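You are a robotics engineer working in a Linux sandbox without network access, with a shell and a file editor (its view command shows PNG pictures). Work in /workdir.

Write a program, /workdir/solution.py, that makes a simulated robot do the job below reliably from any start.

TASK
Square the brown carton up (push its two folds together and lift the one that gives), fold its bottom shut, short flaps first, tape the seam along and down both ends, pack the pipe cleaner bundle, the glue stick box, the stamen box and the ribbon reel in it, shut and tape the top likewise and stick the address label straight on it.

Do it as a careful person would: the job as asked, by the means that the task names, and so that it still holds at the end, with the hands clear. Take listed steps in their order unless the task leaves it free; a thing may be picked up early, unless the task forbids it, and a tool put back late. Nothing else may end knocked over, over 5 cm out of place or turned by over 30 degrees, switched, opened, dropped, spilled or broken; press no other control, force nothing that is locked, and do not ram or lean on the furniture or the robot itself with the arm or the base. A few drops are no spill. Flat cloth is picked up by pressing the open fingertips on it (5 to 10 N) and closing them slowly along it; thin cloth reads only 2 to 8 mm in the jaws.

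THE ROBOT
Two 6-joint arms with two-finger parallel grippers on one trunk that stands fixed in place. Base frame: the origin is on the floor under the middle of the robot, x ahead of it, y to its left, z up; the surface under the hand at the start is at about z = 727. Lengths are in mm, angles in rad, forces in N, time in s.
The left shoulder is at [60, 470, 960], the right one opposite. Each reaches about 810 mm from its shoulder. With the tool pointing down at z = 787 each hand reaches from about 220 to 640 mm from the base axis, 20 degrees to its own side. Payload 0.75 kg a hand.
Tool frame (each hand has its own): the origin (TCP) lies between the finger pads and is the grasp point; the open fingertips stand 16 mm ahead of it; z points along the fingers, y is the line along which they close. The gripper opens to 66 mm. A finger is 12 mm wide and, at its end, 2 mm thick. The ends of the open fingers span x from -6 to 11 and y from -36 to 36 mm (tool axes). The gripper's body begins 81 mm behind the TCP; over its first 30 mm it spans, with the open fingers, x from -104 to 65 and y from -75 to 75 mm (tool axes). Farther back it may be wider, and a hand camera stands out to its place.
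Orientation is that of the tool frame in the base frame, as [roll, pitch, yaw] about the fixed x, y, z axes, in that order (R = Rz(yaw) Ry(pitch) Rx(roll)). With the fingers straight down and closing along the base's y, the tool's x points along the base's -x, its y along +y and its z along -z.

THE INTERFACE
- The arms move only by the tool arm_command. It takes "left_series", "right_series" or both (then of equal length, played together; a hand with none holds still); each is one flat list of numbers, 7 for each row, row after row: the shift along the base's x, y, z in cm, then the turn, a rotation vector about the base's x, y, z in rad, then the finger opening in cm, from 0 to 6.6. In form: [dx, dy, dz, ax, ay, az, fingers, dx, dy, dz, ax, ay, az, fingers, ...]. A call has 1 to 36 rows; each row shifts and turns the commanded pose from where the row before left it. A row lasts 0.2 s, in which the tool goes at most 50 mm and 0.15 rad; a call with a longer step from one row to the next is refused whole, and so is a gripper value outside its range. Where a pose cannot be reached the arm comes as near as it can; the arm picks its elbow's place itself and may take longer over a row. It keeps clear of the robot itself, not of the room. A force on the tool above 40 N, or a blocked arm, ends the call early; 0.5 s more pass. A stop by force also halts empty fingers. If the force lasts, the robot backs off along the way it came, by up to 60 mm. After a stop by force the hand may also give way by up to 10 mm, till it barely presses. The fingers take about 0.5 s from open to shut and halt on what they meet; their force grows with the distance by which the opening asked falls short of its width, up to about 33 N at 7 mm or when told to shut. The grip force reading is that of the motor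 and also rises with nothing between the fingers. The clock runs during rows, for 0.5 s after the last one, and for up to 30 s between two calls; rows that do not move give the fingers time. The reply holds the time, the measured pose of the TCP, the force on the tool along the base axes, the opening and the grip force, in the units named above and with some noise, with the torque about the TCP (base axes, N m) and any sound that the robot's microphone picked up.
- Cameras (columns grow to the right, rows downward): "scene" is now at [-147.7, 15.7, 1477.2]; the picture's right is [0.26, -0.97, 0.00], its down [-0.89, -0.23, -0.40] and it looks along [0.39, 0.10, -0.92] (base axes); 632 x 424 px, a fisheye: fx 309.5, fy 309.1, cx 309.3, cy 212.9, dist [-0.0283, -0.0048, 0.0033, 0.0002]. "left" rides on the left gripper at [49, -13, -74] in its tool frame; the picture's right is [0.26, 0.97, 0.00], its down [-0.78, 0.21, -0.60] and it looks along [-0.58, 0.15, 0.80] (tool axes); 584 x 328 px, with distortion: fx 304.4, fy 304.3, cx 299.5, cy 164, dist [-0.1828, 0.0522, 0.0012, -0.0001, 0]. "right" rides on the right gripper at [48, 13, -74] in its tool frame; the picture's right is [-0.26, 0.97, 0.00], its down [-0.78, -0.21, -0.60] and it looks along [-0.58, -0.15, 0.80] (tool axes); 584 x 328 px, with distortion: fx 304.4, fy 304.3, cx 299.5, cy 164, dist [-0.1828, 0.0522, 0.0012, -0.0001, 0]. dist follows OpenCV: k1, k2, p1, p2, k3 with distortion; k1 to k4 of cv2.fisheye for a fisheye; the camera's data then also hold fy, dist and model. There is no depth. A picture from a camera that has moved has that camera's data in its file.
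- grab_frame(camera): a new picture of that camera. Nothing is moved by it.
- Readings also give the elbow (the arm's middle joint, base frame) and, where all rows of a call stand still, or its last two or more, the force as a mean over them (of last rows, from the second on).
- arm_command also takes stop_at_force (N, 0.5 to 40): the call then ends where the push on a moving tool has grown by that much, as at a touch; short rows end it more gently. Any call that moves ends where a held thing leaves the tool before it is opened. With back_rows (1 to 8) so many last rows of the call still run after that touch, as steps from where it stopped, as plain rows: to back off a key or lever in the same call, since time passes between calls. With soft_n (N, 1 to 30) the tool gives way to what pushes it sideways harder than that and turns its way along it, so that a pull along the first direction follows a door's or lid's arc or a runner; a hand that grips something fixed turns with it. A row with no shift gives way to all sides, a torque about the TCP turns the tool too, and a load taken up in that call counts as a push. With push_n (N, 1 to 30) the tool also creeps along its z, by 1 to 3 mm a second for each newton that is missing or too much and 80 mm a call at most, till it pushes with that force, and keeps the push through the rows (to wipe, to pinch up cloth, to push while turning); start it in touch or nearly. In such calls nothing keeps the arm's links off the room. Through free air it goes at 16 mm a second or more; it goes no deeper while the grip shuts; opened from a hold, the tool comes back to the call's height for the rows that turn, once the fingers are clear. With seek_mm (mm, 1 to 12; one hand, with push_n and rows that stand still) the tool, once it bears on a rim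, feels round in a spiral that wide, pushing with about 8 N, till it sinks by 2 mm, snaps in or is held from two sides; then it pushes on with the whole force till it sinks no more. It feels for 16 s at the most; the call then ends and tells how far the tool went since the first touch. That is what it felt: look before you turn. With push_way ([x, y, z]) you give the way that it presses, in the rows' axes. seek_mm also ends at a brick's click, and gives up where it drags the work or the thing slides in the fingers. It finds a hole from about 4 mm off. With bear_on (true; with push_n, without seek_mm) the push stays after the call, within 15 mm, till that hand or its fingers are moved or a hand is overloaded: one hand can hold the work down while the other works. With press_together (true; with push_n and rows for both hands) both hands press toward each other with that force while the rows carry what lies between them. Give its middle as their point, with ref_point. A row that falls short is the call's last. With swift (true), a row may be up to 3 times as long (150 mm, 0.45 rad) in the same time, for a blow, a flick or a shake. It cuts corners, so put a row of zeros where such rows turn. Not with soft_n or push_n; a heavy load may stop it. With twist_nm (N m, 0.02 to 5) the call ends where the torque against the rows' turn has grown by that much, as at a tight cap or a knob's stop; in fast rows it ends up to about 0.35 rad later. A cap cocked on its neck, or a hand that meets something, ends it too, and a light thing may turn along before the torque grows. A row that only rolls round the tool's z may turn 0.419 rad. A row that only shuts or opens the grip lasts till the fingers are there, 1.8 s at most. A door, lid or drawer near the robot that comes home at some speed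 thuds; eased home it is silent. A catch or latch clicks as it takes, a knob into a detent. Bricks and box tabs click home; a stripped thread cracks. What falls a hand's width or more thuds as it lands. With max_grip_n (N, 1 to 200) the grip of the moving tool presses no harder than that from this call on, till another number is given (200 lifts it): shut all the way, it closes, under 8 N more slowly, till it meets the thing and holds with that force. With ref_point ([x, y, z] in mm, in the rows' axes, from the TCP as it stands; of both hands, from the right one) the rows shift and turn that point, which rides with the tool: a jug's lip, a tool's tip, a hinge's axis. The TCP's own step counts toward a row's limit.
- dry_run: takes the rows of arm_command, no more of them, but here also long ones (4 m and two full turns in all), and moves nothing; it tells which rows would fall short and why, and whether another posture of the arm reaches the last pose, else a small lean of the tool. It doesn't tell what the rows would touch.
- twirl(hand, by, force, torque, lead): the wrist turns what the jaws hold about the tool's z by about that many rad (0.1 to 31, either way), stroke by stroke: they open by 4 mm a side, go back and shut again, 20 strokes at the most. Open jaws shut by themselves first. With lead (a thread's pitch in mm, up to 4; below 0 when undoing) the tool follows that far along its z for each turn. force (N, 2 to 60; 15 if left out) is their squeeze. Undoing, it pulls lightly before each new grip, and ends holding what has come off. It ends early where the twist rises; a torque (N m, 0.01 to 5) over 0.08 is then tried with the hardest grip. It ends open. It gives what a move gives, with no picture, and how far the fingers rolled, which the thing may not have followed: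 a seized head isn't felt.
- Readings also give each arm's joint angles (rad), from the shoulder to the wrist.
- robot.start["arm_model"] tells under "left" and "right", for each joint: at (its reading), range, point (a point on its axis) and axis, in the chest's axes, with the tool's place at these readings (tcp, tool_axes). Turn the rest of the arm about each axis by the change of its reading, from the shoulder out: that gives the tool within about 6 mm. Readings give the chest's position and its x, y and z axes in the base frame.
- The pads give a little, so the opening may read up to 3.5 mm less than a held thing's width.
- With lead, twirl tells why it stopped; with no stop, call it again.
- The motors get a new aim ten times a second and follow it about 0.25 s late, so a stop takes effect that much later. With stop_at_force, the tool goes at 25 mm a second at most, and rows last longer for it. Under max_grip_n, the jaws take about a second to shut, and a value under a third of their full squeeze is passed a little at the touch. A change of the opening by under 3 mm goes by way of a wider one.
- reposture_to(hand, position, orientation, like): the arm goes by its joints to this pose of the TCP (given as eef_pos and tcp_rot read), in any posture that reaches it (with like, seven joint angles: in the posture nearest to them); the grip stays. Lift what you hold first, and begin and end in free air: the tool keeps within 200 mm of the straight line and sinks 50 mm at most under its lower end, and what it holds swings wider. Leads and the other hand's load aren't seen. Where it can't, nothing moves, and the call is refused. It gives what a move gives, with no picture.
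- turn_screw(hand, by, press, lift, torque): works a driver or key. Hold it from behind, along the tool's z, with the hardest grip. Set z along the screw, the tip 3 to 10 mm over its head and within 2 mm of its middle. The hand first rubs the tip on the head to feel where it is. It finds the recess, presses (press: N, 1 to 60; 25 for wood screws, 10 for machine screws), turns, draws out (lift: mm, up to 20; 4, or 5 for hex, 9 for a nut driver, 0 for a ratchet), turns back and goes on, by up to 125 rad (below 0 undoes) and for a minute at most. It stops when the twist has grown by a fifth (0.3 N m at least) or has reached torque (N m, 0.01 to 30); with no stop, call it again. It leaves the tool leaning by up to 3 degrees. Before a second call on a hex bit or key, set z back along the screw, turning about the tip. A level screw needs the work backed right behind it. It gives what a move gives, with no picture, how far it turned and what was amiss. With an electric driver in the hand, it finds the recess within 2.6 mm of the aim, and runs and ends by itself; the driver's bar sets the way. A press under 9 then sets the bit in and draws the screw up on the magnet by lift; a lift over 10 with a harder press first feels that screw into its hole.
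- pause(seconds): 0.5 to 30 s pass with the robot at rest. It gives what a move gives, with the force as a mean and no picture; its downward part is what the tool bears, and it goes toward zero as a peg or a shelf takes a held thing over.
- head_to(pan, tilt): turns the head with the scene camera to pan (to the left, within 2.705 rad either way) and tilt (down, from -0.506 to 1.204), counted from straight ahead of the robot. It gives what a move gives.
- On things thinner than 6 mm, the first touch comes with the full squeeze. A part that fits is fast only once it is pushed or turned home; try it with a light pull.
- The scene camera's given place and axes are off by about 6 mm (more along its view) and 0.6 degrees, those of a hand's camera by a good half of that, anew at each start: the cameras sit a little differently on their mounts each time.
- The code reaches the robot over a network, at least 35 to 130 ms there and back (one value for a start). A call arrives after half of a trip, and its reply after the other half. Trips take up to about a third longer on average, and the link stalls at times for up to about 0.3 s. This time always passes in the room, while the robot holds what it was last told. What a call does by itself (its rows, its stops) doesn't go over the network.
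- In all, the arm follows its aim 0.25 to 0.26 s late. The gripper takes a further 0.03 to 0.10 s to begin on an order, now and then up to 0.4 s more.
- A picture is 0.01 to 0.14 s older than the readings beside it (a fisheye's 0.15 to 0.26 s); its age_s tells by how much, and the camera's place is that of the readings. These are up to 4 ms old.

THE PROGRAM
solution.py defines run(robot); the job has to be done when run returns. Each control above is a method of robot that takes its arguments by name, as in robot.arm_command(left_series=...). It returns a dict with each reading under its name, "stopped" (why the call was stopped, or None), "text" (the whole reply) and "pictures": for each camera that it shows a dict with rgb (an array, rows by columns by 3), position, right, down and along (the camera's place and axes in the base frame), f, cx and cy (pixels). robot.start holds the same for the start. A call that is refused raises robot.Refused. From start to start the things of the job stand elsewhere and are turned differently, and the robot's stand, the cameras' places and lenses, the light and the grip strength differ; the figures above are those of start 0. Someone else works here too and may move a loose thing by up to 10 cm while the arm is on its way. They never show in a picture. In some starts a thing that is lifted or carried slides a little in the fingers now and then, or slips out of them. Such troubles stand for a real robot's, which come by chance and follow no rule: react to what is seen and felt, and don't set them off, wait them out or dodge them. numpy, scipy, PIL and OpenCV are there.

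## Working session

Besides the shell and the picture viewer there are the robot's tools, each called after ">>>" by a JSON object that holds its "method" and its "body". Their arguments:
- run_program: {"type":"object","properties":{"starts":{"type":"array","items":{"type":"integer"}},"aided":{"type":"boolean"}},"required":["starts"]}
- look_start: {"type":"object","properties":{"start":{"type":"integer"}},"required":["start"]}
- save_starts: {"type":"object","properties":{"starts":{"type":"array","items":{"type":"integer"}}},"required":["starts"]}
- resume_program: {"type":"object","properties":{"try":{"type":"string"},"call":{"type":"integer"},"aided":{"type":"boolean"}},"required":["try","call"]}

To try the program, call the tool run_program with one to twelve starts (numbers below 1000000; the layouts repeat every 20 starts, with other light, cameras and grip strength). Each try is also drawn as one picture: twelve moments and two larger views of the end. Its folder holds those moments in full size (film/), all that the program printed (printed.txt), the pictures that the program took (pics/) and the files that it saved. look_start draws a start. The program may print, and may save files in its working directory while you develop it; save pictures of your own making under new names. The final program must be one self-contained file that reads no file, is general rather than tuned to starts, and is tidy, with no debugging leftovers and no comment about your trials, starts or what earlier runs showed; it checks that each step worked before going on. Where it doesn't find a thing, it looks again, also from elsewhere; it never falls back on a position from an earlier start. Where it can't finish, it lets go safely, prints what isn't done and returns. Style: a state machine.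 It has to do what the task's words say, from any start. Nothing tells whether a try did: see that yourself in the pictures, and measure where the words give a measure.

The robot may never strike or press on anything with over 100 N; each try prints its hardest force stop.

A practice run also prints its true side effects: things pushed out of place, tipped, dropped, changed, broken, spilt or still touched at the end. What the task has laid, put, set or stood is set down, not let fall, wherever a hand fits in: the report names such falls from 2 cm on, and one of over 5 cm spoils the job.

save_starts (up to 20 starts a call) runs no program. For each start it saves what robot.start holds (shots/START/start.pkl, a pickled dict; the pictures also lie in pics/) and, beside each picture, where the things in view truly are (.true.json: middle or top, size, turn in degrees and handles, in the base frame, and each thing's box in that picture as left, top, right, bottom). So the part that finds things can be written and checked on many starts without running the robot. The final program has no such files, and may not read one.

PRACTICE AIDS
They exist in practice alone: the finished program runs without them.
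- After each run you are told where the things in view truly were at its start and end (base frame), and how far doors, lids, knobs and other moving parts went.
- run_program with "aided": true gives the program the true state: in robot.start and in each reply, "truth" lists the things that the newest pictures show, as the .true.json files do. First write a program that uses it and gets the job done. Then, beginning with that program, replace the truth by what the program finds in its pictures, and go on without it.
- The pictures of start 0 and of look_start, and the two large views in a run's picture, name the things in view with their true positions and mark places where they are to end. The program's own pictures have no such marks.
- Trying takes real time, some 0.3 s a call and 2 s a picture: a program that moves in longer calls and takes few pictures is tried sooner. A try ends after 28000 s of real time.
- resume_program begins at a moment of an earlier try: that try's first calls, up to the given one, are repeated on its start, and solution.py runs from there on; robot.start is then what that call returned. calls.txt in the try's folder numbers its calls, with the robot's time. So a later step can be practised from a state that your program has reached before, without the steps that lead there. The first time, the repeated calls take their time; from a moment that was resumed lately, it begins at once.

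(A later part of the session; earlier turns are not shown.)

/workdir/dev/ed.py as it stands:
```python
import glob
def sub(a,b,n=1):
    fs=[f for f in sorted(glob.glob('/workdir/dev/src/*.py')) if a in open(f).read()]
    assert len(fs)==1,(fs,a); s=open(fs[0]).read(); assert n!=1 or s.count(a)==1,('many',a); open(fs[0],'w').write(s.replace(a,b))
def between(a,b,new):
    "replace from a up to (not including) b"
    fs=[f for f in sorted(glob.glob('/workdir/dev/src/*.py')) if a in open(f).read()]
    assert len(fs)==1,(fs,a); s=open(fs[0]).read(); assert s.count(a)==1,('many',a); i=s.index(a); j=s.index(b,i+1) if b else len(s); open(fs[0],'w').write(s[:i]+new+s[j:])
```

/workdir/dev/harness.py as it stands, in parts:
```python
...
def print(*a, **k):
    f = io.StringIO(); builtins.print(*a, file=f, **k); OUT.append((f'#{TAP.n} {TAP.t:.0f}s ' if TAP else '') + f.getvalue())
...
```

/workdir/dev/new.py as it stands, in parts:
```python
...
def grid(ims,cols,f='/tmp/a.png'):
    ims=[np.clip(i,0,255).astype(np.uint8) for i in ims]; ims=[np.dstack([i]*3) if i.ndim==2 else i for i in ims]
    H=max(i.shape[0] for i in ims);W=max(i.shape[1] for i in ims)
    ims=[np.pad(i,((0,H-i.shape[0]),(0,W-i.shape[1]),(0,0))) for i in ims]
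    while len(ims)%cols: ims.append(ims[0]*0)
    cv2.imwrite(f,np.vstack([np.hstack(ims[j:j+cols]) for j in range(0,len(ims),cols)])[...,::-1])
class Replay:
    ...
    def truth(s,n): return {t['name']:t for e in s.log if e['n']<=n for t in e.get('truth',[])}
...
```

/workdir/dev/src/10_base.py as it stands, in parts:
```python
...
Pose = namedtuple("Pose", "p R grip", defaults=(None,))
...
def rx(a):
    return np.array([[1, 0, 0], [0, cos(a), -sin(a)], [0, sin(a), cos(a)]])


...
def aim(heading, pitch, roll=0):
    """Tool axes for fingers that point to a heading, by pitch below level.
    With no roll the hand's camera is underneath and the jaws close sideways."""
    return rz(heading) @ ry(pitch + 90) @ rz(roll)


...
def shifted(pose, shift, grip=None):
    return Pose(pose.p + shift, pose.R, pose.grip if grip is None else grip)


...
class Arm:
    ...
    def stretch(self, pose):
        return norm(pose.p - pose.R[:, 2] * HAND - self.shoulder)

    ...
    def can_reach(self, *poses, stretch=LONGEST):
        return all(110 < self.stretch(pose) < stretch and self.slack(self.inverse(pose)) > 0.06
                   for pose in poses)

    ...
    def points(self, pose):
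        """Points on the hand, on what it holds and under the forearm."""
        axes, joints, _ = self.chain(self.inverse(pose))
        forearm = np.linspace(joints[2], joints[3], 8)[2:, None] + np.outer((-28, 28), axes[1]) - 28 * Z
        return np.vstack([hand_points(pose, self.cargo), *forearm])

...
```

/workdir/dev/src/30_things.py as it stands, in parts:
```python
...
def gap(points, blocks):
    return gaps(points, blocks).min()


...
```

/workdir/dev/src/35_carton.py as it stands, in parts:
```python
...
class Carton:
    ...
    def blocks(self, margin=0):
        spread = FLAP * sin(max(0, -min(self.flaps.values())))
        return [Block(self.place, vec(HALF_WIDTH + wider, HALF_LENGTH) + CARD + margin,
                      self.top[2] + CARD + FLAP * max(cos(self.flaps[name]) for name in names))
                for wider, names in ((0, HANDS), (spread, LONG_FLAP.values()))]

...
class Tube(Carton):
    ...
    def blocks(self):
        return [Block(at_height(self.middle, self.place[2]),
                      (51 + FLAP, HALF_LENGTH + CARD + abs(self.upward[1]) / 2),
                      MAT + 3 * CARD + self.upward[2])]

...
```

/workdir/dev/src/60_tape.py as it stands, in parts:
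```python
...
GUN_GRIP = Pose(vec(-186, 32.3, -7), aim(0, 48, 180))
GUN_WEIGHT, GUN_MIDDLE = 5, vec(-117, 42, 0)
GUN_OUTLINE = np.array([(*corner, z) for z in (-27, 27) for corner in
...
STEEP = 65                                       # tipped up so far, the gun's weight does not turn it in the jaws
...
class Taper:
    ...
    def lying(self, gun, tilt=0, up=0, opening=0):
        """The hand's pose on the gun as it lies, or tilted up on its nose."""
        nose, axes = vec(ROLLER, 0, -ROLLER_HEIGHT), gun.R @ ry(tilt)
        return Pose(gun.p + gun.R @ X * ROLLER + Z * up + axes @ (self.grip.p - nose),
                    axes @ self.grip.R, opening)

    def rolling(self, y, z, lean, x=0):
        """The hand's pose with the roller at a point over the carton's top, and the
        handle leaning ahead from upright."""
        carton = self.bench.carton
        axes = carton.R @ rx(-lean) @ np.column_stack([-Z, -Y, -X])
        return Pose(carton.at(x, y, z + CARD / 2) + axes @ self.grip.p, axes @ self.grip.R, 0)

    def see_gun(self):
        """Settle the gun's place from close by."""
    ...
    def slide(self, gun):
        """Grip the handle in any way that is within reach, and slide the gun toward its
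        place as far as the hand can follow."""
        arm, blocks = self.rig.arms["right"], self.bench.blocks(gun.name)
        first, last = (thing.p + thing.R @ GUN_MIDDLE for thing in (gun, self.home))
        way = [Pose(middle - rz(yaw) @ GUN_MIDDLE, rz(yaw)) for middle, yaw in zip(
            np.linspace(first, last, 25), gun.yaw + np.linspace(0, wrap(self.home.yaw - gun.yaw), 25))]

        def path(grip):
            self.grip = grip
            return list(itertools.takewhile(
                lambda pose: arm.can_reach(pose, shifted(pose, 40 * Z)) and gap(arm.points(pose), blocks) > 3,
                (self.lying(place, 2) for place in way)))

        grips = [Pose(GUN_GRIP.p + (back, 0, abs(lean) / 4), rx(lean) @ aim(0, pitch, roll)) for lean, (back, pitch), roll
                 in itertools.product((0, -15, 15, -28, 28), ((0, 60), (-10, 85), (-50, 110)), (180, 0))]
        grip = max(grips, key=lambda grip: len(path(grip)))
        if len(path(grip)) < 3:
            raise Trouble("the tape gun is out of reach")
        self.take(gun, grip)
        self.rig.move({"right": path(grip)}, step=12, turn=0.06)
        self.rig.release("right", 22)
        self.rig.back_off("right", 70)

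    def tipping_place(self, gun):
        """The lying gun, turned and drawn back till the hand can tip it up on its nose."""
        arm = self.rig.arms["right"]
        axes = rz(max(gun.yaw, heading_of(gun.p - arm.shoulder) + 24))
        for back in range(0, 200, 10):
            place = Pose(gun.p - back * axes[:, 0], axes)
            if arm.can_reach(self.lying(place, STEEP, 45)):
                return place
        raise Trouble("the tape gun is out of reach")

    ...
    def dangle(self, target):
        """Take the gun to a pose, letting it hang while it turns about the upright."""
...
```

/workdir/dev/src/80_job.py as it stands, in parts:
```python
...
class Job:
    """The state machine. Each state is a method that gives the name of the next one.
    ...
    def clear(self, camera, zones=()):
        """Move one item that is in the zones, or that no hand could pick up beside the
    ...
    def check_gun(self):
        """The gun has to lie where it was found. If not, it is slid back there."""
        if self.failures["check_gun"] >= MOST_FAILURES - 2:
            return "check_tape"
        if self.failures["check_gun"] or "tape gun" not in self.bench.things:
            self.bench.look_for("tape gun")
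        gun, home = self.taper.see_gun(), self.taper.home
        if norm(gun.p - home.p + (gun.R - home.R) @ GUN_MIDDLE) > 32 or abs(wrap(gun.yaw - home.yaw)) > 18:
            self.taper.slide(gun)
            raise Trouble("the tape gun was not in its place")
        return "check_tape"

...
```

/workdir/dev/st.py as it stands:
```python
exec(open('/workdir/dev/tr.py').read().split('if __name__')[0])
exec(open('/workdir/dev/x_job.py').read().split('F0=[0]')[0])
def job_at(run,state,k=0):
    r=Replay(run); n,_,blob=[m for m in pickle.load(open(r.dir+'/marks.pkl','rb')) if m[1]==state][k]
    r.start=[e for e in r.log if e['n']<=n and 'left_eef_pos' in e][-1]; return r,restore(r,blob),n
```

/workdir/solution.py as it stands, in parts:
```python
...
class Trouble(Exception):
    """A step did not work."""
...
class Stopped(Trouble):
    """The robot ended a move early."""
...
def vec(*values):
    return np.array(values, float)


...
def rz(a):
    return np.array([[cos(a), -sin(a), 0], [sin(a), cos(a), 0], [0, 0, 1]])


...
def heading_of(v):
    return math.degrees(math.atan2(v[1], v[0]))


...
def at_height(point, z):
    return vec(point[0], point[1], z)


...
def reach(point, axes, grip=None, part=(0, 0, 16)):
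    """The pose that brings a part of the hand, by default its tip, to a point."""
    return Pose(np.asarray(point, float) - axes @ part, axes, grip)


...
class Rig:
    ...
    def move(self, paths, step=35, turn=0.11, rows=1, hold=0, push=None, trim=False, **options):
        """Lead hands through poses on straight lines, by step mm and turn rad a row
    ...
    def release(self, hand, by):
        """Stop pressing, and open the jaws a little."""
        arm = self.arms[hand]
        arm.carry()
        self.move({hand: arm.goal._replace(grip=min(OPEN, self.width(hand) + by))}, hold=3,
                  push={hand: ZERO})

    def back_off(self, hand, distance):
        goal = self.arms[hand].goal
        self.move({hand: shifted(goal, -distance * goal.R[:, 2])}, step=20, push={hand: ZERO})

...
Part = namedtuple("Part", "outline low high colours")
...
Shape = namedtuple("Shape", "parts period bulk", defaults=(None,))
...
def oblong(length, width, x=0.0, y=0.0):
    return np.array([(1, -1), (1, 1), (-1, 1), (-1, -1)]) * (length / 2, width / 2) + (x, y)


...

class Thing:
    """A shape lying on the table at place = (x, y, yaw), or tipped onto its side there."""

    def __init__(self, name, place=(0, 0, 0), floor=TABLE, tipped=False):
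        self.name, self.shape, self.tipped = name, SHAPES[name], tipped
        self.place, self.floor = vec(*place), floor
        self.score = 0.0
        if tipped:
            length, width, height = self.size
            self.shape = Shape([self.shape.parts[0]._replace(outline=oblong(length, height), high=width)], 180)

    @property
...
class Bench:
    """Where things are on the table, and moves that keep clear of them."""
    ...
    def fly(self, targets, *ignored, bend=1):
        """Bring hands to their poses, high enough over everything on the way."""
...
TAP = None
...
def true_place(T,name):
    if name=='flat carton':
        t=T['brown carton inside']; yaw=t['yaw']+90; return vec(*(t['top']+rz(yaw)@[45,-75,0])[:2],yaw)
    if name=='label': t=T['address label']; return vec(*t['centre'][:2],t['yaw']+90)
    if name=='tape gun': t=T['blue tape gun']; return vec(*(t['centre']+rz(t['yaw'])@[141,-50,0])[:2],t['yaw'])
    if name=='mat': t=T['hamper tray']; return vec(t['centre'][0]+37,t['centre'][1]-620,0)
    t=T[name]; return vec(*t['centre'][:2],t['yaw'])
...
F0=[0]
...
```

```bash
cd /workdir/dev; cat > /tmp/g1.py <<'E'
exec(open('/workdir/dev/st.py').read())
ims=[]
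for run,fr in (('068_start69',(191,196,224)),('062_start55',(154,156,174)),('068_start62',(439,441,450))):
    r,job,n=job_at(run,'check_gun',1 if '62' in run[4:] else 0)
    print(r.truth(fr[0])['blue tape gun'], job.taper.home.place)
    for f in fr[:2]:
        try: ims.append(r.pic(job.rig,f).rgb)
        except Exception as e: print(f,e)
grid(ims,2)
E
python3 /tmp/g1.py; cat truth.py
```

```text
{'name': 'blue tape gun', 'centre': [365.0, -582.0, 774.0], 'size': [307.0, 125.0, 58.0], 'yaw': 65.0, 'tilt': 90, 'foot_top_z': [661.0, 888.0], 'handles': [[326.0, -667.0, 757.0]]} [ 512.2 -637.2    9.6]
{'name': 'blue tape gun', 'centre': [361.0, -572.0, 774.0], 'size': [307.0, 125.0, 58.0], 'yaw': 37.0, 'tilt': 90, 'foot_top_z': [661.0, 888.0], 'handles': [[287.0, -628.0, 757.0]]} [ 572.2 -586.5    8.9]
{'name': 'blue tape gun', 'centre': [567.0, -480.0, 754.0], 'size': [307.0, 125.0, 58.0], 'yaw': 98.0, 'tilt': 0, 'foot_top_z': [725.0, 783.0], 'handles': [[597.0, -571.0, 754.0]]} [ 526.9 -627.5    9. ]
ITEMN=('pipe cleaner bundle','glue stick box','stamen box','ribbon reel')
def true_place(T,name):
    if name=='flat carton':
        t=T['brown carton inside']; yaw=t['yaw']+90; return vec(*(t['top']+rz(yaw)@[45,-75,0])[:2],yaw)
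    if name=='label': t=T['address label']; return vec(*t['centre'][:2],t['yaw']+90)
    if name=='tape gun': t=T['blue tape gun']; return vec(*(t['centre']+rz(t['yaw'])@[141,-50,0])[:2],t['yaw'])
    if name=='mat': t=T['hamper tray']; return vec(t['centre'][0]+37,t['centre'][1]-620,0)
    t=T[name]; return vec(*t['centre'][:2],t['yaw'])
def perr(T,th):
    d=th.place-true_place(T,th.name); d[2]=wrap(d[2],th.shape.period) if th.shape.period else 0; return d
def true_box(T):
    "centre and yaw of the squared carton from any flap's hinge"
    for n,t in T.items():
        if n.endswith('flap') and abs(t['axis'][2])<.1:
            short=n.split()[2] in('left','right'); up=t['pivot'][2]>815; out=np.cross(t['axis'],Z)*(-1 if up else 1)
            return vec(*(t['pivot']-unit(out)*(107 if short else 76.7))[:2],wrap(heading_of(out)+90*short,180))
    return np.full(3,np.nan)
def gun_skew(T):
    "roller axis: yaw against the carton, and slope"
    t=T['blue tape gun']; d=unit(np.subtract(t['centre'],t['handles'][0])); yaw=true_box(T)[2]
    hs=np.arange(-20,20,.1); z=np.array([rz(yaw+180+h)@vec(sin(t['tilt']),0,cos(t['tilt'])) for h in hs])
    return round(hs[abs(z@d).argmin()],1),90-t['tilt'],round(wrap(t['yaw']+90-yaw),1)
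```

View /tmp/a.png

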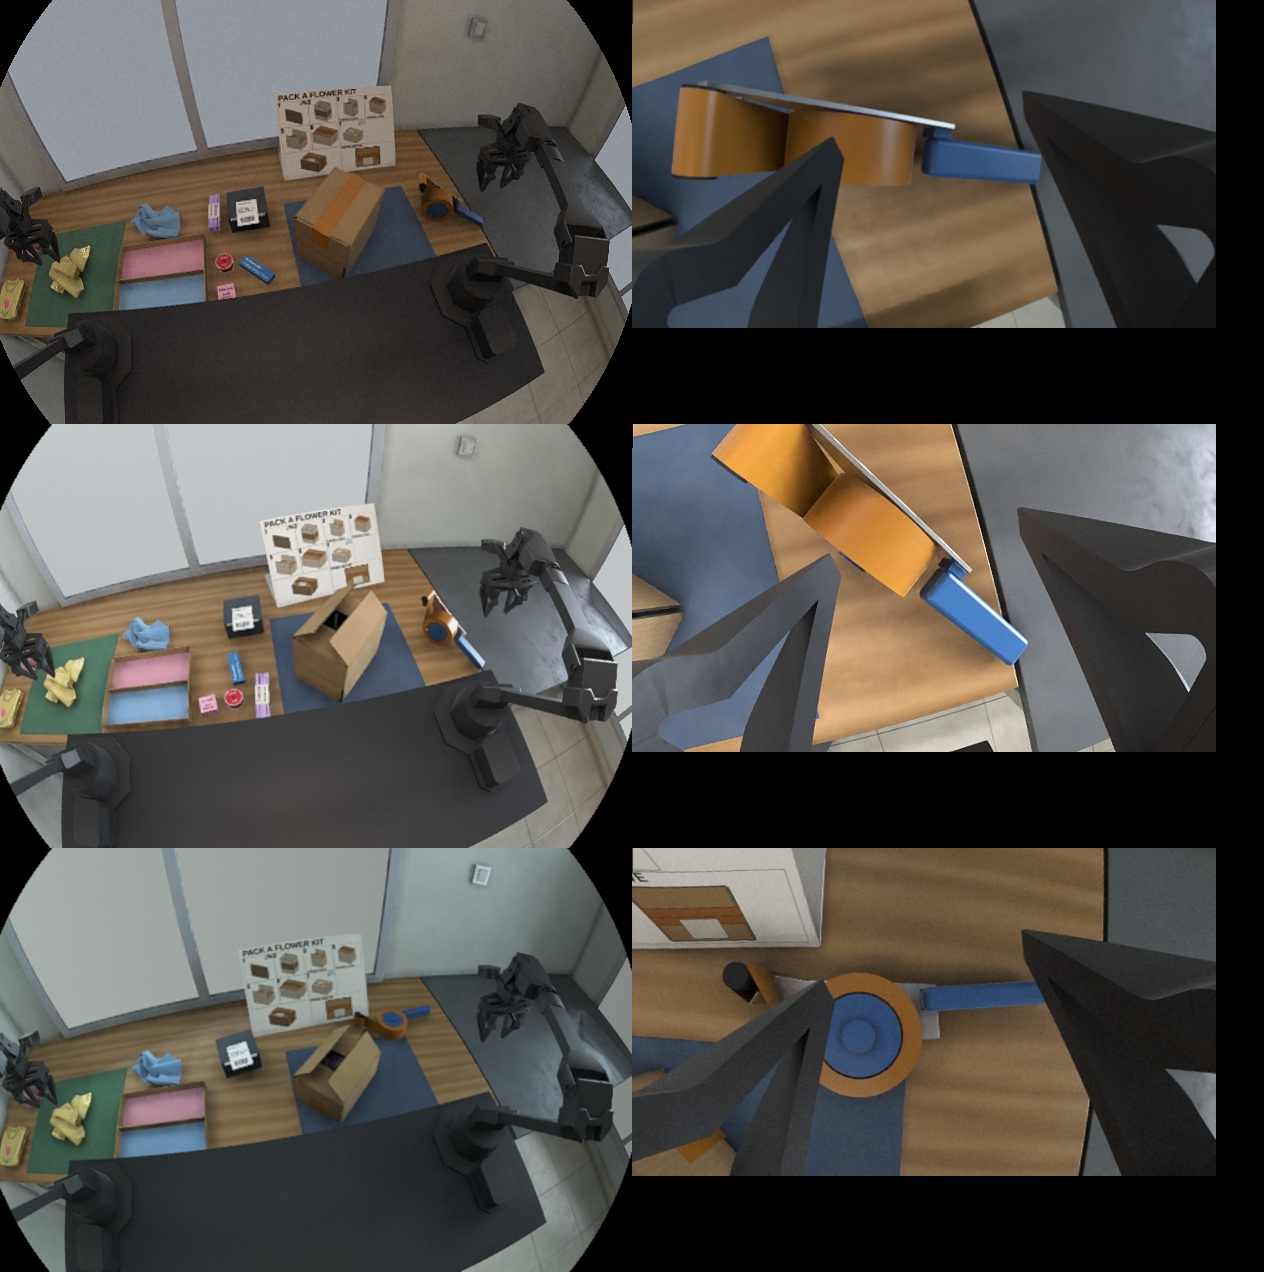

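```bash
cd /workdir/runs; ls 068_start69; grep -il "left the tool" 0[56]*/printed.txt | while read f; do echo "$f: $(grep -i 'left the tool' $f | grep -v TEXT | cut -c1-70 | tr '\n' '|')"; done
```

```text
calls.txt
film
film.png
log.pkl
marks.pkl
out.txt
pics
printed.txt
solution.py
```

```bash
cd /workdir/dev; cat src/45_items.py; cat mk; cat mock3.py | head -120
```

```text
# ------------------------------------------------------------ loose things

GRIP_DEPTH = 13
# Sideways leans, the jaws' play and the share off the middle, from the plain grip to the cramped one.
GRIP_STYLES = (((0,), 24, 0), ((0,), 12, 0), ((-13, 13), 24, 0), ((-13, 13), 12, 0), ((0, -13, 13), 12, 0.4))
Grasp = namedtuple("Grasp", "hand pose")
# Each item's place in the carton, and how the hand stands there to fit between the flaps.
Slot = namedtuple("Slot", "x y headings pitch lean")
SLOTS = dict(zip(ITEMS, (Slot(0, -56, (0, 180), 86, -18), Slot(0, 55, (0, 180), 86, 18),
                         Slot(-33, 0, (180,), 78, 0), Slot(33, 0, (0,), 78, 0))))


def grip_pose(item, turn, pitch, lean, play, back):
    """Open jaws across the top of an item, back of its middle by a share of its overlength."""
    length, width, height = item.size
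    frame = rz(item.yaw + turn)
    tip = vec(back * (width - length), 0, max(height - GRIP_DEPTH + 6 * cos(pitch), 5 + abs(lean) / 3))
    return reach(item.p + frame @ tip, frame @ rx(lean) @ aim(0, pitch), min(OPEN, width + play))


def hover(pose):
    return shifted(pose, pose.R @ (20, 0, -75))


class Handler:
    """Picks items up and sets them down."""

    def __init__(self, bench):
        self.bench, self.rig = bench, bench.rig
        self.taken_at, self.doubted = None, ZERO

    def room(self, hand, pose, blocks, stretch=LONGEST):
        """The room round a hand on its way in to a pose; none if that is out of reach."""
        arm = self.rig.arms[hand]
        if not arm.can_reach(pose, hover(pose), stretch=stretch):
            return -math.inf
        return gap(np.vstack([arm.points(pose), hand_points(hover(pose))]), blocks)

    def grasps(self, item, extra=(), hands=HANDS, pitches=(90, 70, 52, 39, 33), margin=0):
        """The ways to grip an item that leave room round the hand, the best first."""
        blocks = self.bench.blocks(item.name, *["carton"] * bool(extra)) + list(extra)
        for leans, play, back in GRIP_STYLES:
            found = []
            for pitch, hand, lean, turn in itertools.product(pitches, hands, leans,
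                                                             range(0, 360, item.shape.period or 15)):
                pose = grip_pose(item, turn, pitch, lean, play, back)
                room = self.room(hand, pose, blocks, LONGEST - 2 * margin)
                if room > 3 + margin:
                    merit = min(room, 12) + pitch / 10 - abs(self.rig.arms[hand].inverse(pose)[5])
                    found.append((merit, Grasp(hand, pose)))
            yield from (grasp for _, grasp in sorted(found, key=lambda entry: -entry[0]))

    def pick(self, name, grasp):
        """Look at an item from close by and grip it. Gives the item and the hand's pose."""
        hand, planned = grasp.hand, self.bench.things[name]
        self.bench.park(*(other for other in HANDS if other != hand))
        self.bench.fly({hand: hover(grasp.pose)})
        close_by = Search(planned.p[:2], 21, (planned.yaw - 12, planned.yaw + 12), 0.4)
        if not self.bench.spot(name, [self.rig.picture(hand)], close_by) and norm(planned.p - self.doubted) > 10:
            self.doubted = planned.p               # if a new look finds it here again, that is trusted
            raise Trouble(f"the {name} is no longer where it was")
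        item = self.bench.things[name]
        if item.tipped != planned.tipped:
            raise Trouble(f"the {name} has tipped over")
        if not item.shape.period:
            item.place[2] = planned.yaw
        pose = carried(grasp.pose, planned, item)
        self.rig.move({hand: shifted(pose, -30 * pose.R[:, 2])}, trim=True)
        self.rig.move({hand: pose}, step=10)
        self.rig.move({hand: pose._replace(grip=0)}, hold=6, max_grip_n=18)
        if self.rig.width(hand) < 12:
            raise Trouble(f"the fingers missed the {name}")
        del self.bench.things[name]
        self.rig.arms[hand].carry((item.footprint() - pose.p) @ pose.R, 0.5)
        self.taken_at = pose._replace(grip=0)
        covered = PLATFORM[-1, 0] + 16 - item.footprint()[:, 0].min()
        if covered > 0:                            # draw it out from under the platform
            self.rig.move({hand: [shifted(pose, (x, 0, 14), 0) for x in (0, covered)]}, step=8)
        return item, self.taken_at

    def put(self, hand, pose):
        """Lower what a hand holds till it is borne, and let go of it."""
        self.rig.lower(hand, shifted(pose, -1.5 * Z))
        self.rig.release(hand, 9)

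    def put_back(self, hand):
        self.bench.fly({hand: shifted(self.taken_at, Z * 35)})
        self.put(hand, self.taken_at)

    def free_places(self, item, camera, zones):
        """Places for an item on bare table or mat and outside the zones, the nearest first."""
        blocks = [block._replace(bottom=0) for block in (*self.bench.blocks(item.name), *zones)]
        bare = camera.colour("brown orange slate")
        mat = self.bench.things["mat"].blocks()
        places = lattice(range(250, 580, 15), range(-560, 330, 15), (0, 90, 45, -45))
        for place in sorted(places, key=lambda place: norm(place[:2] - item.p[:2]) + abs(place[2]) / 3):
            there = Thing(item.name, place, self.bench.floor_at(place), item.tipped)
            if gap(there.footprint(), blocks) > 22:
                around = np.vstack([there.footprint(margin) for margin in (-10, 10, 28)])
                unknown = around[gaps(around, blocks + item.blocks() + mat) > 28]
                if not len(unknown) or sample(bare, camera.project(unknown)).mean() > 0.97:
                    yield there

    def shift(self, name, camera, zones, suits):
        """Move an item to the nearest free place that suits. False if there is no way to."""
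        item = self.bench.things[name]
        grasps = list(self.grasps(item)) or list(self.grasps(item, margin=-4))
        for there in filter(suits, self.free_places(item, camera, zones) if grasps else ()):
            for grasp, turn in itertools.product(grasps, range(0, 360, item.shape.period or 45)):
                goal = Thing(name, there.place + Z * turn, there.floor, item.tipped)
                if (abs(wrap(goal.yaw - item.yaw)) <= 90
                        and self.room(grasp.hand, carried(grasp.pose, item, goal), self.bench.blocks(name)) > 8):
                    item, pose = self.pick(name, grasp)
                    end = carried(pose, item, goal)
                    self.bench.fly({grasp.hand: shifted(end, Z * 35)})
                    self.put(grasp.hand, end)
                    self.bench.things[name] = goal
                    self.rig.back_off(grasp.hand, 50)
                    return True
        return False

    def packing_grasps(self, item, margin=0):
        return self.grasps(item, (), ("right",), (SLOTS[item.name].pitch,), margin)

    def stowed(self, item, pose):
        """The pose in which a hand that grips an item like this sets it down in its slot."""
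        slot, carton = SLOTS[item.name], self.bench.carton
        turn, lean = heading_of(pose.R[:, 1]) - 90 - item.yaw, math.degrees(math.asin(pose.R[2, 1]))
        tilt, heading = min(((slot.lean - lean * cos(heading), heading) for heading in slot.headings),
                            key=lambda way: round(abs(way[0])))
        floor = MAT + CARD * (2 if slot.y else 1) + item.size[1] / 2 * abs(sin(tilt))
        return carried(pose, item, Pose(at_height(carton.at(slot.x, slot.y, 0), floor),
                                        carton.R @ rx(tilt) @ rz(heading - turn)))

    def pack(self, name, grasp):
        end = self.stowed(*self.pick(name, grasp))
        inset = shifted(end, -13 * np.sign(SLOTS[name].y) * self.bench.carton.R[:, 1])
        self.bench.fly({"right": shifted(inset, Z * 190)})
        self.rig.move({"right": shifted(inset, Z * 125)}, step=20, trim=True)
        self.rig.move({"right": shifted(inset, Z * 30)}, step=14)
        self.put("right", end)
        self.rig.move({"right": shifted(self.rig.arms["right"].goal, Z * 190)}, step=22)

    def see_packed(self, names):
        """Those of the items that show in their slots."""
        carton = self.bench.carton
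        self.bench.fly({"right": self.bench.view_from("right", at_height(carton.top, MAT), 330)})
        camera, seen = self.rig.picture("right"), []
        for name in names:
            slot, part = SLOTS[name], SHAPES[name].parts[0]
            around = lattice(range(-24, 25, 4), range(-24, 25, 4), (part.high - 98,)) + (slot.x, slot.y, 0)
            if sample(camera.colour(part.colours), camera.project(carton.top + around @ carton.R.T)).mean() > 0.15:
                seen.append(name)
        return seen
#!/bin/bash
cd /workdir/dev; export OMP_NUM_THREADS=1; python3 mock3.py "$@" > /tmp/m1 2>&1; sed -E 's/ (drag-?1\[[^]]*\]|[a-z]{4})>(\[[^]]*\]|None)/./g; s/calls=[0-9]* pics=[0-9]* cpu=[0-9]*//' /tmp/m1 | cut -c1-250
# kinematic mock with perfect perception: reach, joint jumps, clearances
exec(open('/workdir/dev/new.py').read())
import traceback
MATY={0:(353,-280),1:(453,-330),2:(353,-280),7:(403,-330),8:(453,-180),9:(353,-280),14:(403,-330),16:(453,-180)}
GUNX={0:531,1:618,2:529,4:578,5:529,7:598,8:609,9:509,13:617,14:604,12:669,16:609}
def world(i):
    s,T=shot(i); W={n:true_place(T,n) for n in ('flat carton','label')+ITEMN}
    if i in MATY: W['mat']=vec(*MATY[i],0)
    elif 'hamper tray' in T: W['mat']=true_place(T,'mat')
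    else: m=find('mat',[Camera(s['pictures']['scene'])],(400,-230),(130,220),(0,0)).place; W['mat']=vec(round((m[0]-3)/50)*50+3,round((m[1]+30)/50)*50-30,0)
    W['tape gun']=vec(GUNX.get(i,W['mat'][0]+160),W['mat'][1]-352,10); return s,W
class Mock:
    class Refused(Exception): pass
    def __init__(s,i):
        s.start,s.W=world(i); s.st=dict(s.start,text='heard: rip',stopped=None,pictures={}); s.rig=Rig(s); s.c={h:a.command for h,a in s.rig.arms.items()}; s.warn={}; s.calls=0; s.pics=0
    def low(s,k,v,lim):
        if v<lim: k=[f.name+str(f.lineno) for f in traceback.extract_stack() if 'src/' in f.filename and 'rig' not in f.filename and f.name not in('fly','<genexpr>','roll')][-1]+':'+k; s.warn[k]=min(s.warn.get(k,1e9),round(float(v),1))
    def arm_command(s,**k):
        R={h:np.reshape(k.get(h+'_series',[]),(-1,7)) for h in HANDS}; n=max(map(len,R.values())); s.calls+=1
        for j in range(n):
            P={}
            for h,a in s.rig.arms.items():
                if len(R[h]):
                    r=R[h][j]; s.c[h]=Pose(s.c[h].p+r[:3]*10,rotmat(r[3:6])@s.c[h].R); q=a.inverse(s.c[h],a.readings); q=q-a.lead(q,0*q,ZERO)
                    s.low(h[0]+'jump',-abs(q-a.readings).max(),-.6); a.readings=q; s.st[h+'_grip_width']=r[6]*10 or 45*s.job.rig.arms[h].loaded; s.low(h[0]+'j5',abs(np.degrees(q[4])),0)
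                P[h]=hand_points(a.pose()._replace(grip=s.st[h+'_grip_width']),s.job.rig.arms[h].cargo)
                if len(R[h]) and norm(s.job.rig.arms[h].push)<7:
                    B=s.job.bench; fixed=B.blocks('carton',*B.things)
                    for n,bl in [('plat',fixed[:1]),('leaf',fixed[1:])]+[(n,t.blocks()) for n,t in B.things.items() if n not in('mat','flat carton') and not(n in ITEMS and norm(t.p-a.pose().p)<60) and not(n=='tape gun' and 'gun' in s.job.state) and not(n=='label' and s.job.state=='stick_label')]:
                        s.low(h[0]+'-'+n[:4],gap(P[h],bl),2)
                        if os.environ.get('DBG') and gap(P[h],bl)<0: print(s.job.state,n,P[h][gaps(P[h],bl).argmin()],a.pose().p,s.job.rig.arms[h].goal.p)
            s.low('hands',np.linalg.norm(P['left'][:,None]-P['right'],axis=2).min(),0 if s.job.state=='check_gun' else 25)
        for h,a in s.job.rig.arms.items(): s.st[h+'_joint angles']=np.insert(a.inverse(a.goal,s.rig.arms[h].readings),2,0)
        s.st['t']+=.6+.2*max(map(len,R.values()))
        return dict(s.st)
    def pause(s,**k): return dict(s.st)
    head_to=pause
class FakeCam:
    def colour(s,n): return np.ones((9,9),np.float32)
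    def project(s,p): return np.full(np.shape(p)[:-1]+(2,),4.)
def _pic(rig,name): rig.robot.pics+=1; return FakeCam()
Rig.picture=_pic
def _spot(b,name,cams,search=None): p=b.rig.robot.W[name]; b.things[name]=Thing(name,p,b.floor_at(p) if name in ITEMS else TABLE); return True
Bench.spot=_spot; Bench.see_carton=lambda b,*a,**k:b.rig.picture('scene'); calibrate=lambda *a:{1:999}
Bench.see_tube=Bench.see_carton; Bench.see_flat=lambda b,c:b.things["flat carton"].place
def _w(rig,h):
    w=rig.reply[h+'_grip_width']; st=rig.robot.job.state
    return w or (30 if sys._getframe(1).f_code.co_name=='pick' or st in('make_room','pack') else 21.8 if 'gun' in st or 'tape' in st else 0 if 'label' in st else 2.5)
Rig.width=_w
_d=Folder.drag
def _drag(f,place,side,shift): _d(f,place,side,shift); m=f.rig.robot; m.W['flat carton']=dragged(place,side,shift); m.log.append(f"drag{side}{shift[:2].astype(int)}>{m.W['flat carton'].astype(int)}")
Folder.drag=_drag
_s=Handler.shift
def _shift(h,name,*a): r=_s(h,name,*a); m=h.rig.robot; m.W[name]=h.bench.things[name].place; m.log.append(f'{name[:4]}>{m.W[name].astype(int) if r else None}'); return r
Handler.shift=_shift
if os.path.exists('/workdir/dev/mock_more.py'): exec(open('/workdir/dev/mock_more.py').read())
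def one(i):
    m=Mock(i); m.log=[]; m.job=job=Job(m); t0=time.time()
    try:
        for _ in range(90):
            if job.state: job.state=getattr(job,job.state)()
    except Trouble as e:
        import traceback; m.log.append(f'FAIL {job.state}: {e} '+'<'.join(f'{f.name}:{f.lineno}' for f in traceback.extract_tb(e.__traceback__)[:0:-1]))
    return ' '.join([f"{i}: t={m.st['t']:.0f} calls={m.calls} pics={m.pics} cpu={time.time()-t0:.0f}",*m.log,*(f'{k}={v}' for k,v in m.warn.items())])
if __name__=='__main__':
    import multiprocessing as mp
    for o in mp.Pool(2).imap(one,list(map(int,sys.argv[1:])) or range(20)): o=' '.join(o.split()); print(o if len(o)<620 else o[:200]+' ... '+o[-400:])
```

```bash
cd /workdir/runs; for f in 0[56]*/out.txt; do x=$(grep -i 'left the tool' $f | grep -v TEXT | cut -c1-40 | tr '\n' '|'); [ -n "$x" ] && echo "${f%/*}: $x"; done; tail -5 068_start69/printed.txt | cut -c1-300; ls 06*/out.txt | wc -l
```

```text
052_start1: #376 772s return_gun: stopped in row 29 |
054_start8: #305 763s return_gun: stopped in row 23 |
058_start1: #40 92s make_room: stopped in row 3 (rig|
062_start43: #322 703s pack: stopped in row 8 (right |
062_start49: #308 683s pack: stopped in row 8 (right |
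062_start55: #130 307s fetch_gun: stopped in row 2 (r|#147 350s tape: stopped in row 27 (right|
066_start21: #283 632s pack: stopped in row 9 (right |
068_start62: #432 1079s tape: stopped in row 32 (righ|
068_start68: #322 689s pack: stopped in row 8 (right |
068_start69: #184 411s return_gun: stopped in row 19 |
64
```

```bash
cd /workdir/dev; cat > /tmp/g2.py <<'E'
exec(open('/workdir/dev/st.py').read())
r,job,n=job_at('068_start62','check_gun',1)
t=job.taper; gun=job.bench.things['tape gun']; arm=job.rig.arms['right']; blocks=job.bench.blocks('tape gun'); print(gun.place,job.bench.things['mat'].place)
for lean,(back,pitch),roll in itertools.product((0,-15,15,-28,28),((0,60),(-10,85),(-50,110),(-60,60)),(180,0)):
    t.grip=Pose(GUN_GRIP.p+(back,0,abs(lean)/4),rx(lean)@aim(0,pitch,roll)); p=t.lying(gun,2)
    ok=arm.can_reach(p,shifted(p,40*Z))
    print(lean,back,pitch,roll,round(arm.stretch(p)),ok,ok and round(gap(arm.points(p),blocks)),end=' | ')
E
python3 /tmp/g2.py; cat harness.py
```

```text
# ---- dev harness
import sys, pickle, builtins, io, time, base64, zlib, traceback
np.set_printoptions(precision=1, suppress=True, linewidth=200)
OUT = []
TAP = None
def print(*a, **k):
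    f = io.StringIO(); builtins.print(*a, file=f, **k); OUT.append((f'#{TAP.n} {TAP.t:.0f}s ' if TAP else '') + f.getvalue())
class Tap:
    def __init__(s, robot, n=0):
        s.r = robot; s.start = robot.start; s.Refused = robot.Refused; s.n = n; s.log = []; s.T = {}; s.t = 0; s.marks = []
        s.note('start', {}, robot.start)
    def note(s, name, kw, r):
        s.t = r.get('t', s.t)
        for t in r.get('truth', []): s.T[t['name']] = dict(t, n=s.n)
        e = {k: v for k, v in r.items() if k != 'pictures'}
        e.update(n=s.n, call=name, kw=kw, pics={c: {k: v for k, v in P.items() if k != 'rgb'} for c, P in (r.get('pictures') or {}).items()})
        s.log.append(e)
        extra = [l for l in r.get('text', '').split('\n') if l.startswith('heard')]
        if name == 'arm_command' and (extra or r['stopped']): print('  TEXT', extra, r['stopped'] or '')
    def __getattr__(s, name):
        def call(**kw):
            r = getattr(s.r, name)(**kw); s.n += 1; s.note(name, kw, r); return r
        return call
def run(robot):
    global TAP
    TAP = Tap(robot, globals().get('N0', 0))
    try: main(TAP)
    except Exception: print(traceback.format_exc()[-1500:])
    finally:
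        pickle.dump(TAP.log, open('log.pkl', 'wb')); pickle.dump(TAP.marks, open('marks.pkl', 'wb')); open('out.txt', 'w').write(''.join(OUT))Traceback (most recent call last):
  File "/tmp/g2.py", line 3, in <module>
    t=job.taper; gun=job.bench.things['tape gun']; arm=job.rig.arms['right']; blocks=job.bench.blocks('tape gun'); print(gun.place,job.bench.things['mat'].place)
                     ~~~~~~~~~~~~~~~~^^^^^^^^^^^^
KeyError: 'tape gun'
```

```bash
cd /workdir/dev; sed -i "s/'check_gun',1/'check_gun',2/" /tmp/g2.py; python3 /tmp/g2.py
```

```text
[ 595.5 -334.5   97.3] [ 350.3 -278.7    0.1]
0 0 60 180 559 True -25 | 0 0 60 0 559 True -18 | 0 -10 85 180 534 True -28 | 0 -10 85 0 534 True -22 | 0 -50 110 180 525 True -23 | 0 -50 110 0 525 True -17 | 0 -60 60 180 584 True 25 | 0 -60 60 0 584 True 30 | -15 0 60 180 518 True -16 | -15 0 60 0 518 True -17 | -15 -10 85 180 485 True -16 | -15 -10 85 0 485 True -18 | -15 -50 110 180 477 True -18 | -15 -50 110 0 477 True -3 | -15 -60 60 180 545 True 24 | -15 -60 60 0 545 True 30 | 15 0 60 180 601 False False | 15 0 60 0 601 False False | 15 -10 85 180 584 True -34 | 15 -10 85 0 584 True -34 | 15 -50 110 180 573 True -34 | 15 -50 110 0 573 True -29 | 15 -60 60 180 624 False False | 15 -60 60 0 624 False False | -28 0 60 180 486 True -17 | -28 0 60 0 486 True -17 | -28 -10 85 180 446 True -17 | -28 -10 85 0 446 True -15 | -28 -50 110 180 439 True -13 | -28 -50 110 0 439 True 0 | -28 -60 60 180 515 True 24 | -28 -60 60 0 515 True 29 | 28 0 60 180 636 False False | 28 0 60 0 636 False False | 28 -10 85 180 626 False False | 28 -10 85 0 626 False False | 28 -50 110 180 612 False False | 28 -50 110 0 612 False False | 28 -60 60 180 658 False False | 28 -60 60 0 658 False False | 
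```

```bash
cd /workdir/dev; cp -r src /tmp/src_068; cat > /tmp/e.py <<'E'
exec(open('/workdir/dev/ed.py').read())
sub('''for lean, (back, pitch), roll
                 in itertools.product((0, -15, 15, -28, 28), ((0, 60), (-10, 85), (-50, 110)), (180, 0))]''',
'''
                 for lean, (back, pitch), roll in itertools.product((0, -15, 15, -28, 28), SLIDING_GRIPS, (180, 0))]''')
sub('''aim(0, pitch, roll)) 
''','''aim(0, pitch, roll))
''')
sub('''GUN_WEIGHT, GUN_MIDDLE''' ''' = 5''','''SLIDING_GRIPS = ((0, 60), (-10, 85), (-50, 110), (-60, 60), (-85, 85), (-85, 45))     # place on the handle, pitch
GUN_WEIGHT, GUN_MIDDLE = 5''')
sub('''}


class Thing:''','''}
GUN_ON_EDGE = Shape([Part(oblong(140, 50, -58), 60, 110, "orange"), Part(oblong(124, 28, -200), 25, 45, "blue pale slate")],
                    360, [(-58, 0, 144, 60, -50, 162), (-200, 0, 130, 30, -50, 70)])


class Thing:''')
sub('''        if tipped:
            length''','''        if tipped and name == "tape gun":
            self.shape = GUN_ON_EDGE
        elif tipped:
            length''')
sub('''    def tipping_place(self''','''    def topple(self, gun):
        """Push the gun, which stands on edge, over on to its side."""
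        axes = aim(heading_of(gun.p - self.rig.arms["right"].shoulder), 80, 180)
        way = [reach(gun.p + gun.R @ (-80, y, z), axes, 0) for y, z in ((55, 130), (55, 90), (-25, 100))]
        self.bench.fly({"right": way[0]})
        self.rig.move({"right": way}, step=8, hold=3)
        self.rig.back_off("right", 70)

    def tipping_place(self''')
sub('''        gun, home = self.taper.see_gun(), self.taper.home
''','''        gun, home = self.taper.see_gun(), self.taper.home
        if gun.tipped:
            self.taper.topple(gun)
            raise Trouble("the tape gun stood on edge")
''')
E
python3 /tmp/e.py; grep -n "SLIDING_GRIPS" -B1 src/60_tape.py
cat > x_drop.py <<'E'

# ---- drop test: lets the gun fall on purpose, to practise the recovery
def true_stance(T):
    t=T['blue tape gun']; c,h=vec(*t['centre']),vec(*t['handles'][0]); yaw=heading_of(c-h)
    if t['tilt']<15: return 'lying',true_place(T,'tape gun')
    if t['tilt']>165: return 'flipped',at_height(c,yaw)
    if abs(t['tilt']-90)<10 and c[2]<785: return ('back' if h[2]>751 else 'belly'),at_height(c+rz(yaw)@X*(113 if h[2]>751 else 120),yaw)
    return 'odd',at_height(c,yaw)
def extra():
    rng=np.random.default_rng(int(abs(TAP.start['left_eef_pos'][0]*1000+TAP.start['right_contact_force'][0]*77)))
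    count=[0]
    def drop(job):
        tp,rig=job.taper,job.rig; job.state='check_gun'; count[0]+=1
        if count[0]>globals().get('DROPS',6): raise Halt
        back=rng.random()<.4; target=tp.rolling(-185,44,0)
        if back: tp.dangle(tp.rolling(-190,80,0)); target=tp.lying(tp.tipping_place(tp.home),STEEP,45)
        k=int(rng.integers(0,6)); move=rig.move
        rig.move=lambda paths,**o:move({'right':paths['right'][:k]+[paths['right'][k]._replace(grip=30)]},hold=3)
        try: tp.dangle(target)
        except Trouble: pass
        del rig.move
        rig.release('right',6); print('DROP',count[0],'back' if back else 'forth',k)
        job.failures.clear(); F0[0]=0
        raise Stopped('dropped')
    Job.tape=drop
    def again(job): 
        print('RESULT',*true_stance(TAP.T),job.taper.home.place,dict(job.failures)); job.failures.clear(); return 'fetch_gun'
    Job.check_tape=again
    if globals().get('TRUE_GUN',1):
        spot=Bench.spot
        def cheat(b,name,cams,search=None):
            if name!='tape gun' or not count[0]: return spot(b,name,cams,search)
            if TAP.T['blue tape gun']['n']<TAP.n-1: return False
            st,place=true_stance(TAP.T); print('  gun',st,place,TAP.T['blue tape gun']['centre'],TAP.T['blue tape gun']['tilt'])
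            if st!='lying' and not search and len(cams)<3: return False
            if st in('flipped','odd'): raise Halt
            b.things[name]=Thing(name,place,tipped=st!='lying'); return True
        Bench.spot=cheat
E
sed -i 's/if self.failures\["check_gun"\] >= MOST_FAILURES - 2:/if self.failures["check_gun"] >= MOST_FAILURES - 1:/' src/80_job.py
./bld fails=9 tmax=1100 x_drop.py; python3 -c "exec(open('/workdir/solution.py').read())"
```

```text
7-GUN_GRIP = Pose(vec(-186, 32.3, -7), aim(0, 48, 180))
8:SLIDING_GRIPS = ((0, 60), (-10, 85), (-50, 110), (-60, 60), (-85, 85), (-85, 45))     # place on the handle, pitch
--
86-        grips = [Pose(GUN_GRIP.p + (back, 0, abs(lean) / 4), rx(lean) @ aim(0, pitch, roll))
87:                 for lean, (back, pitch), roll in itertools.product((0, -15, 15, -28, 28), SLIDING_GRIPS, (180, 0))]
```

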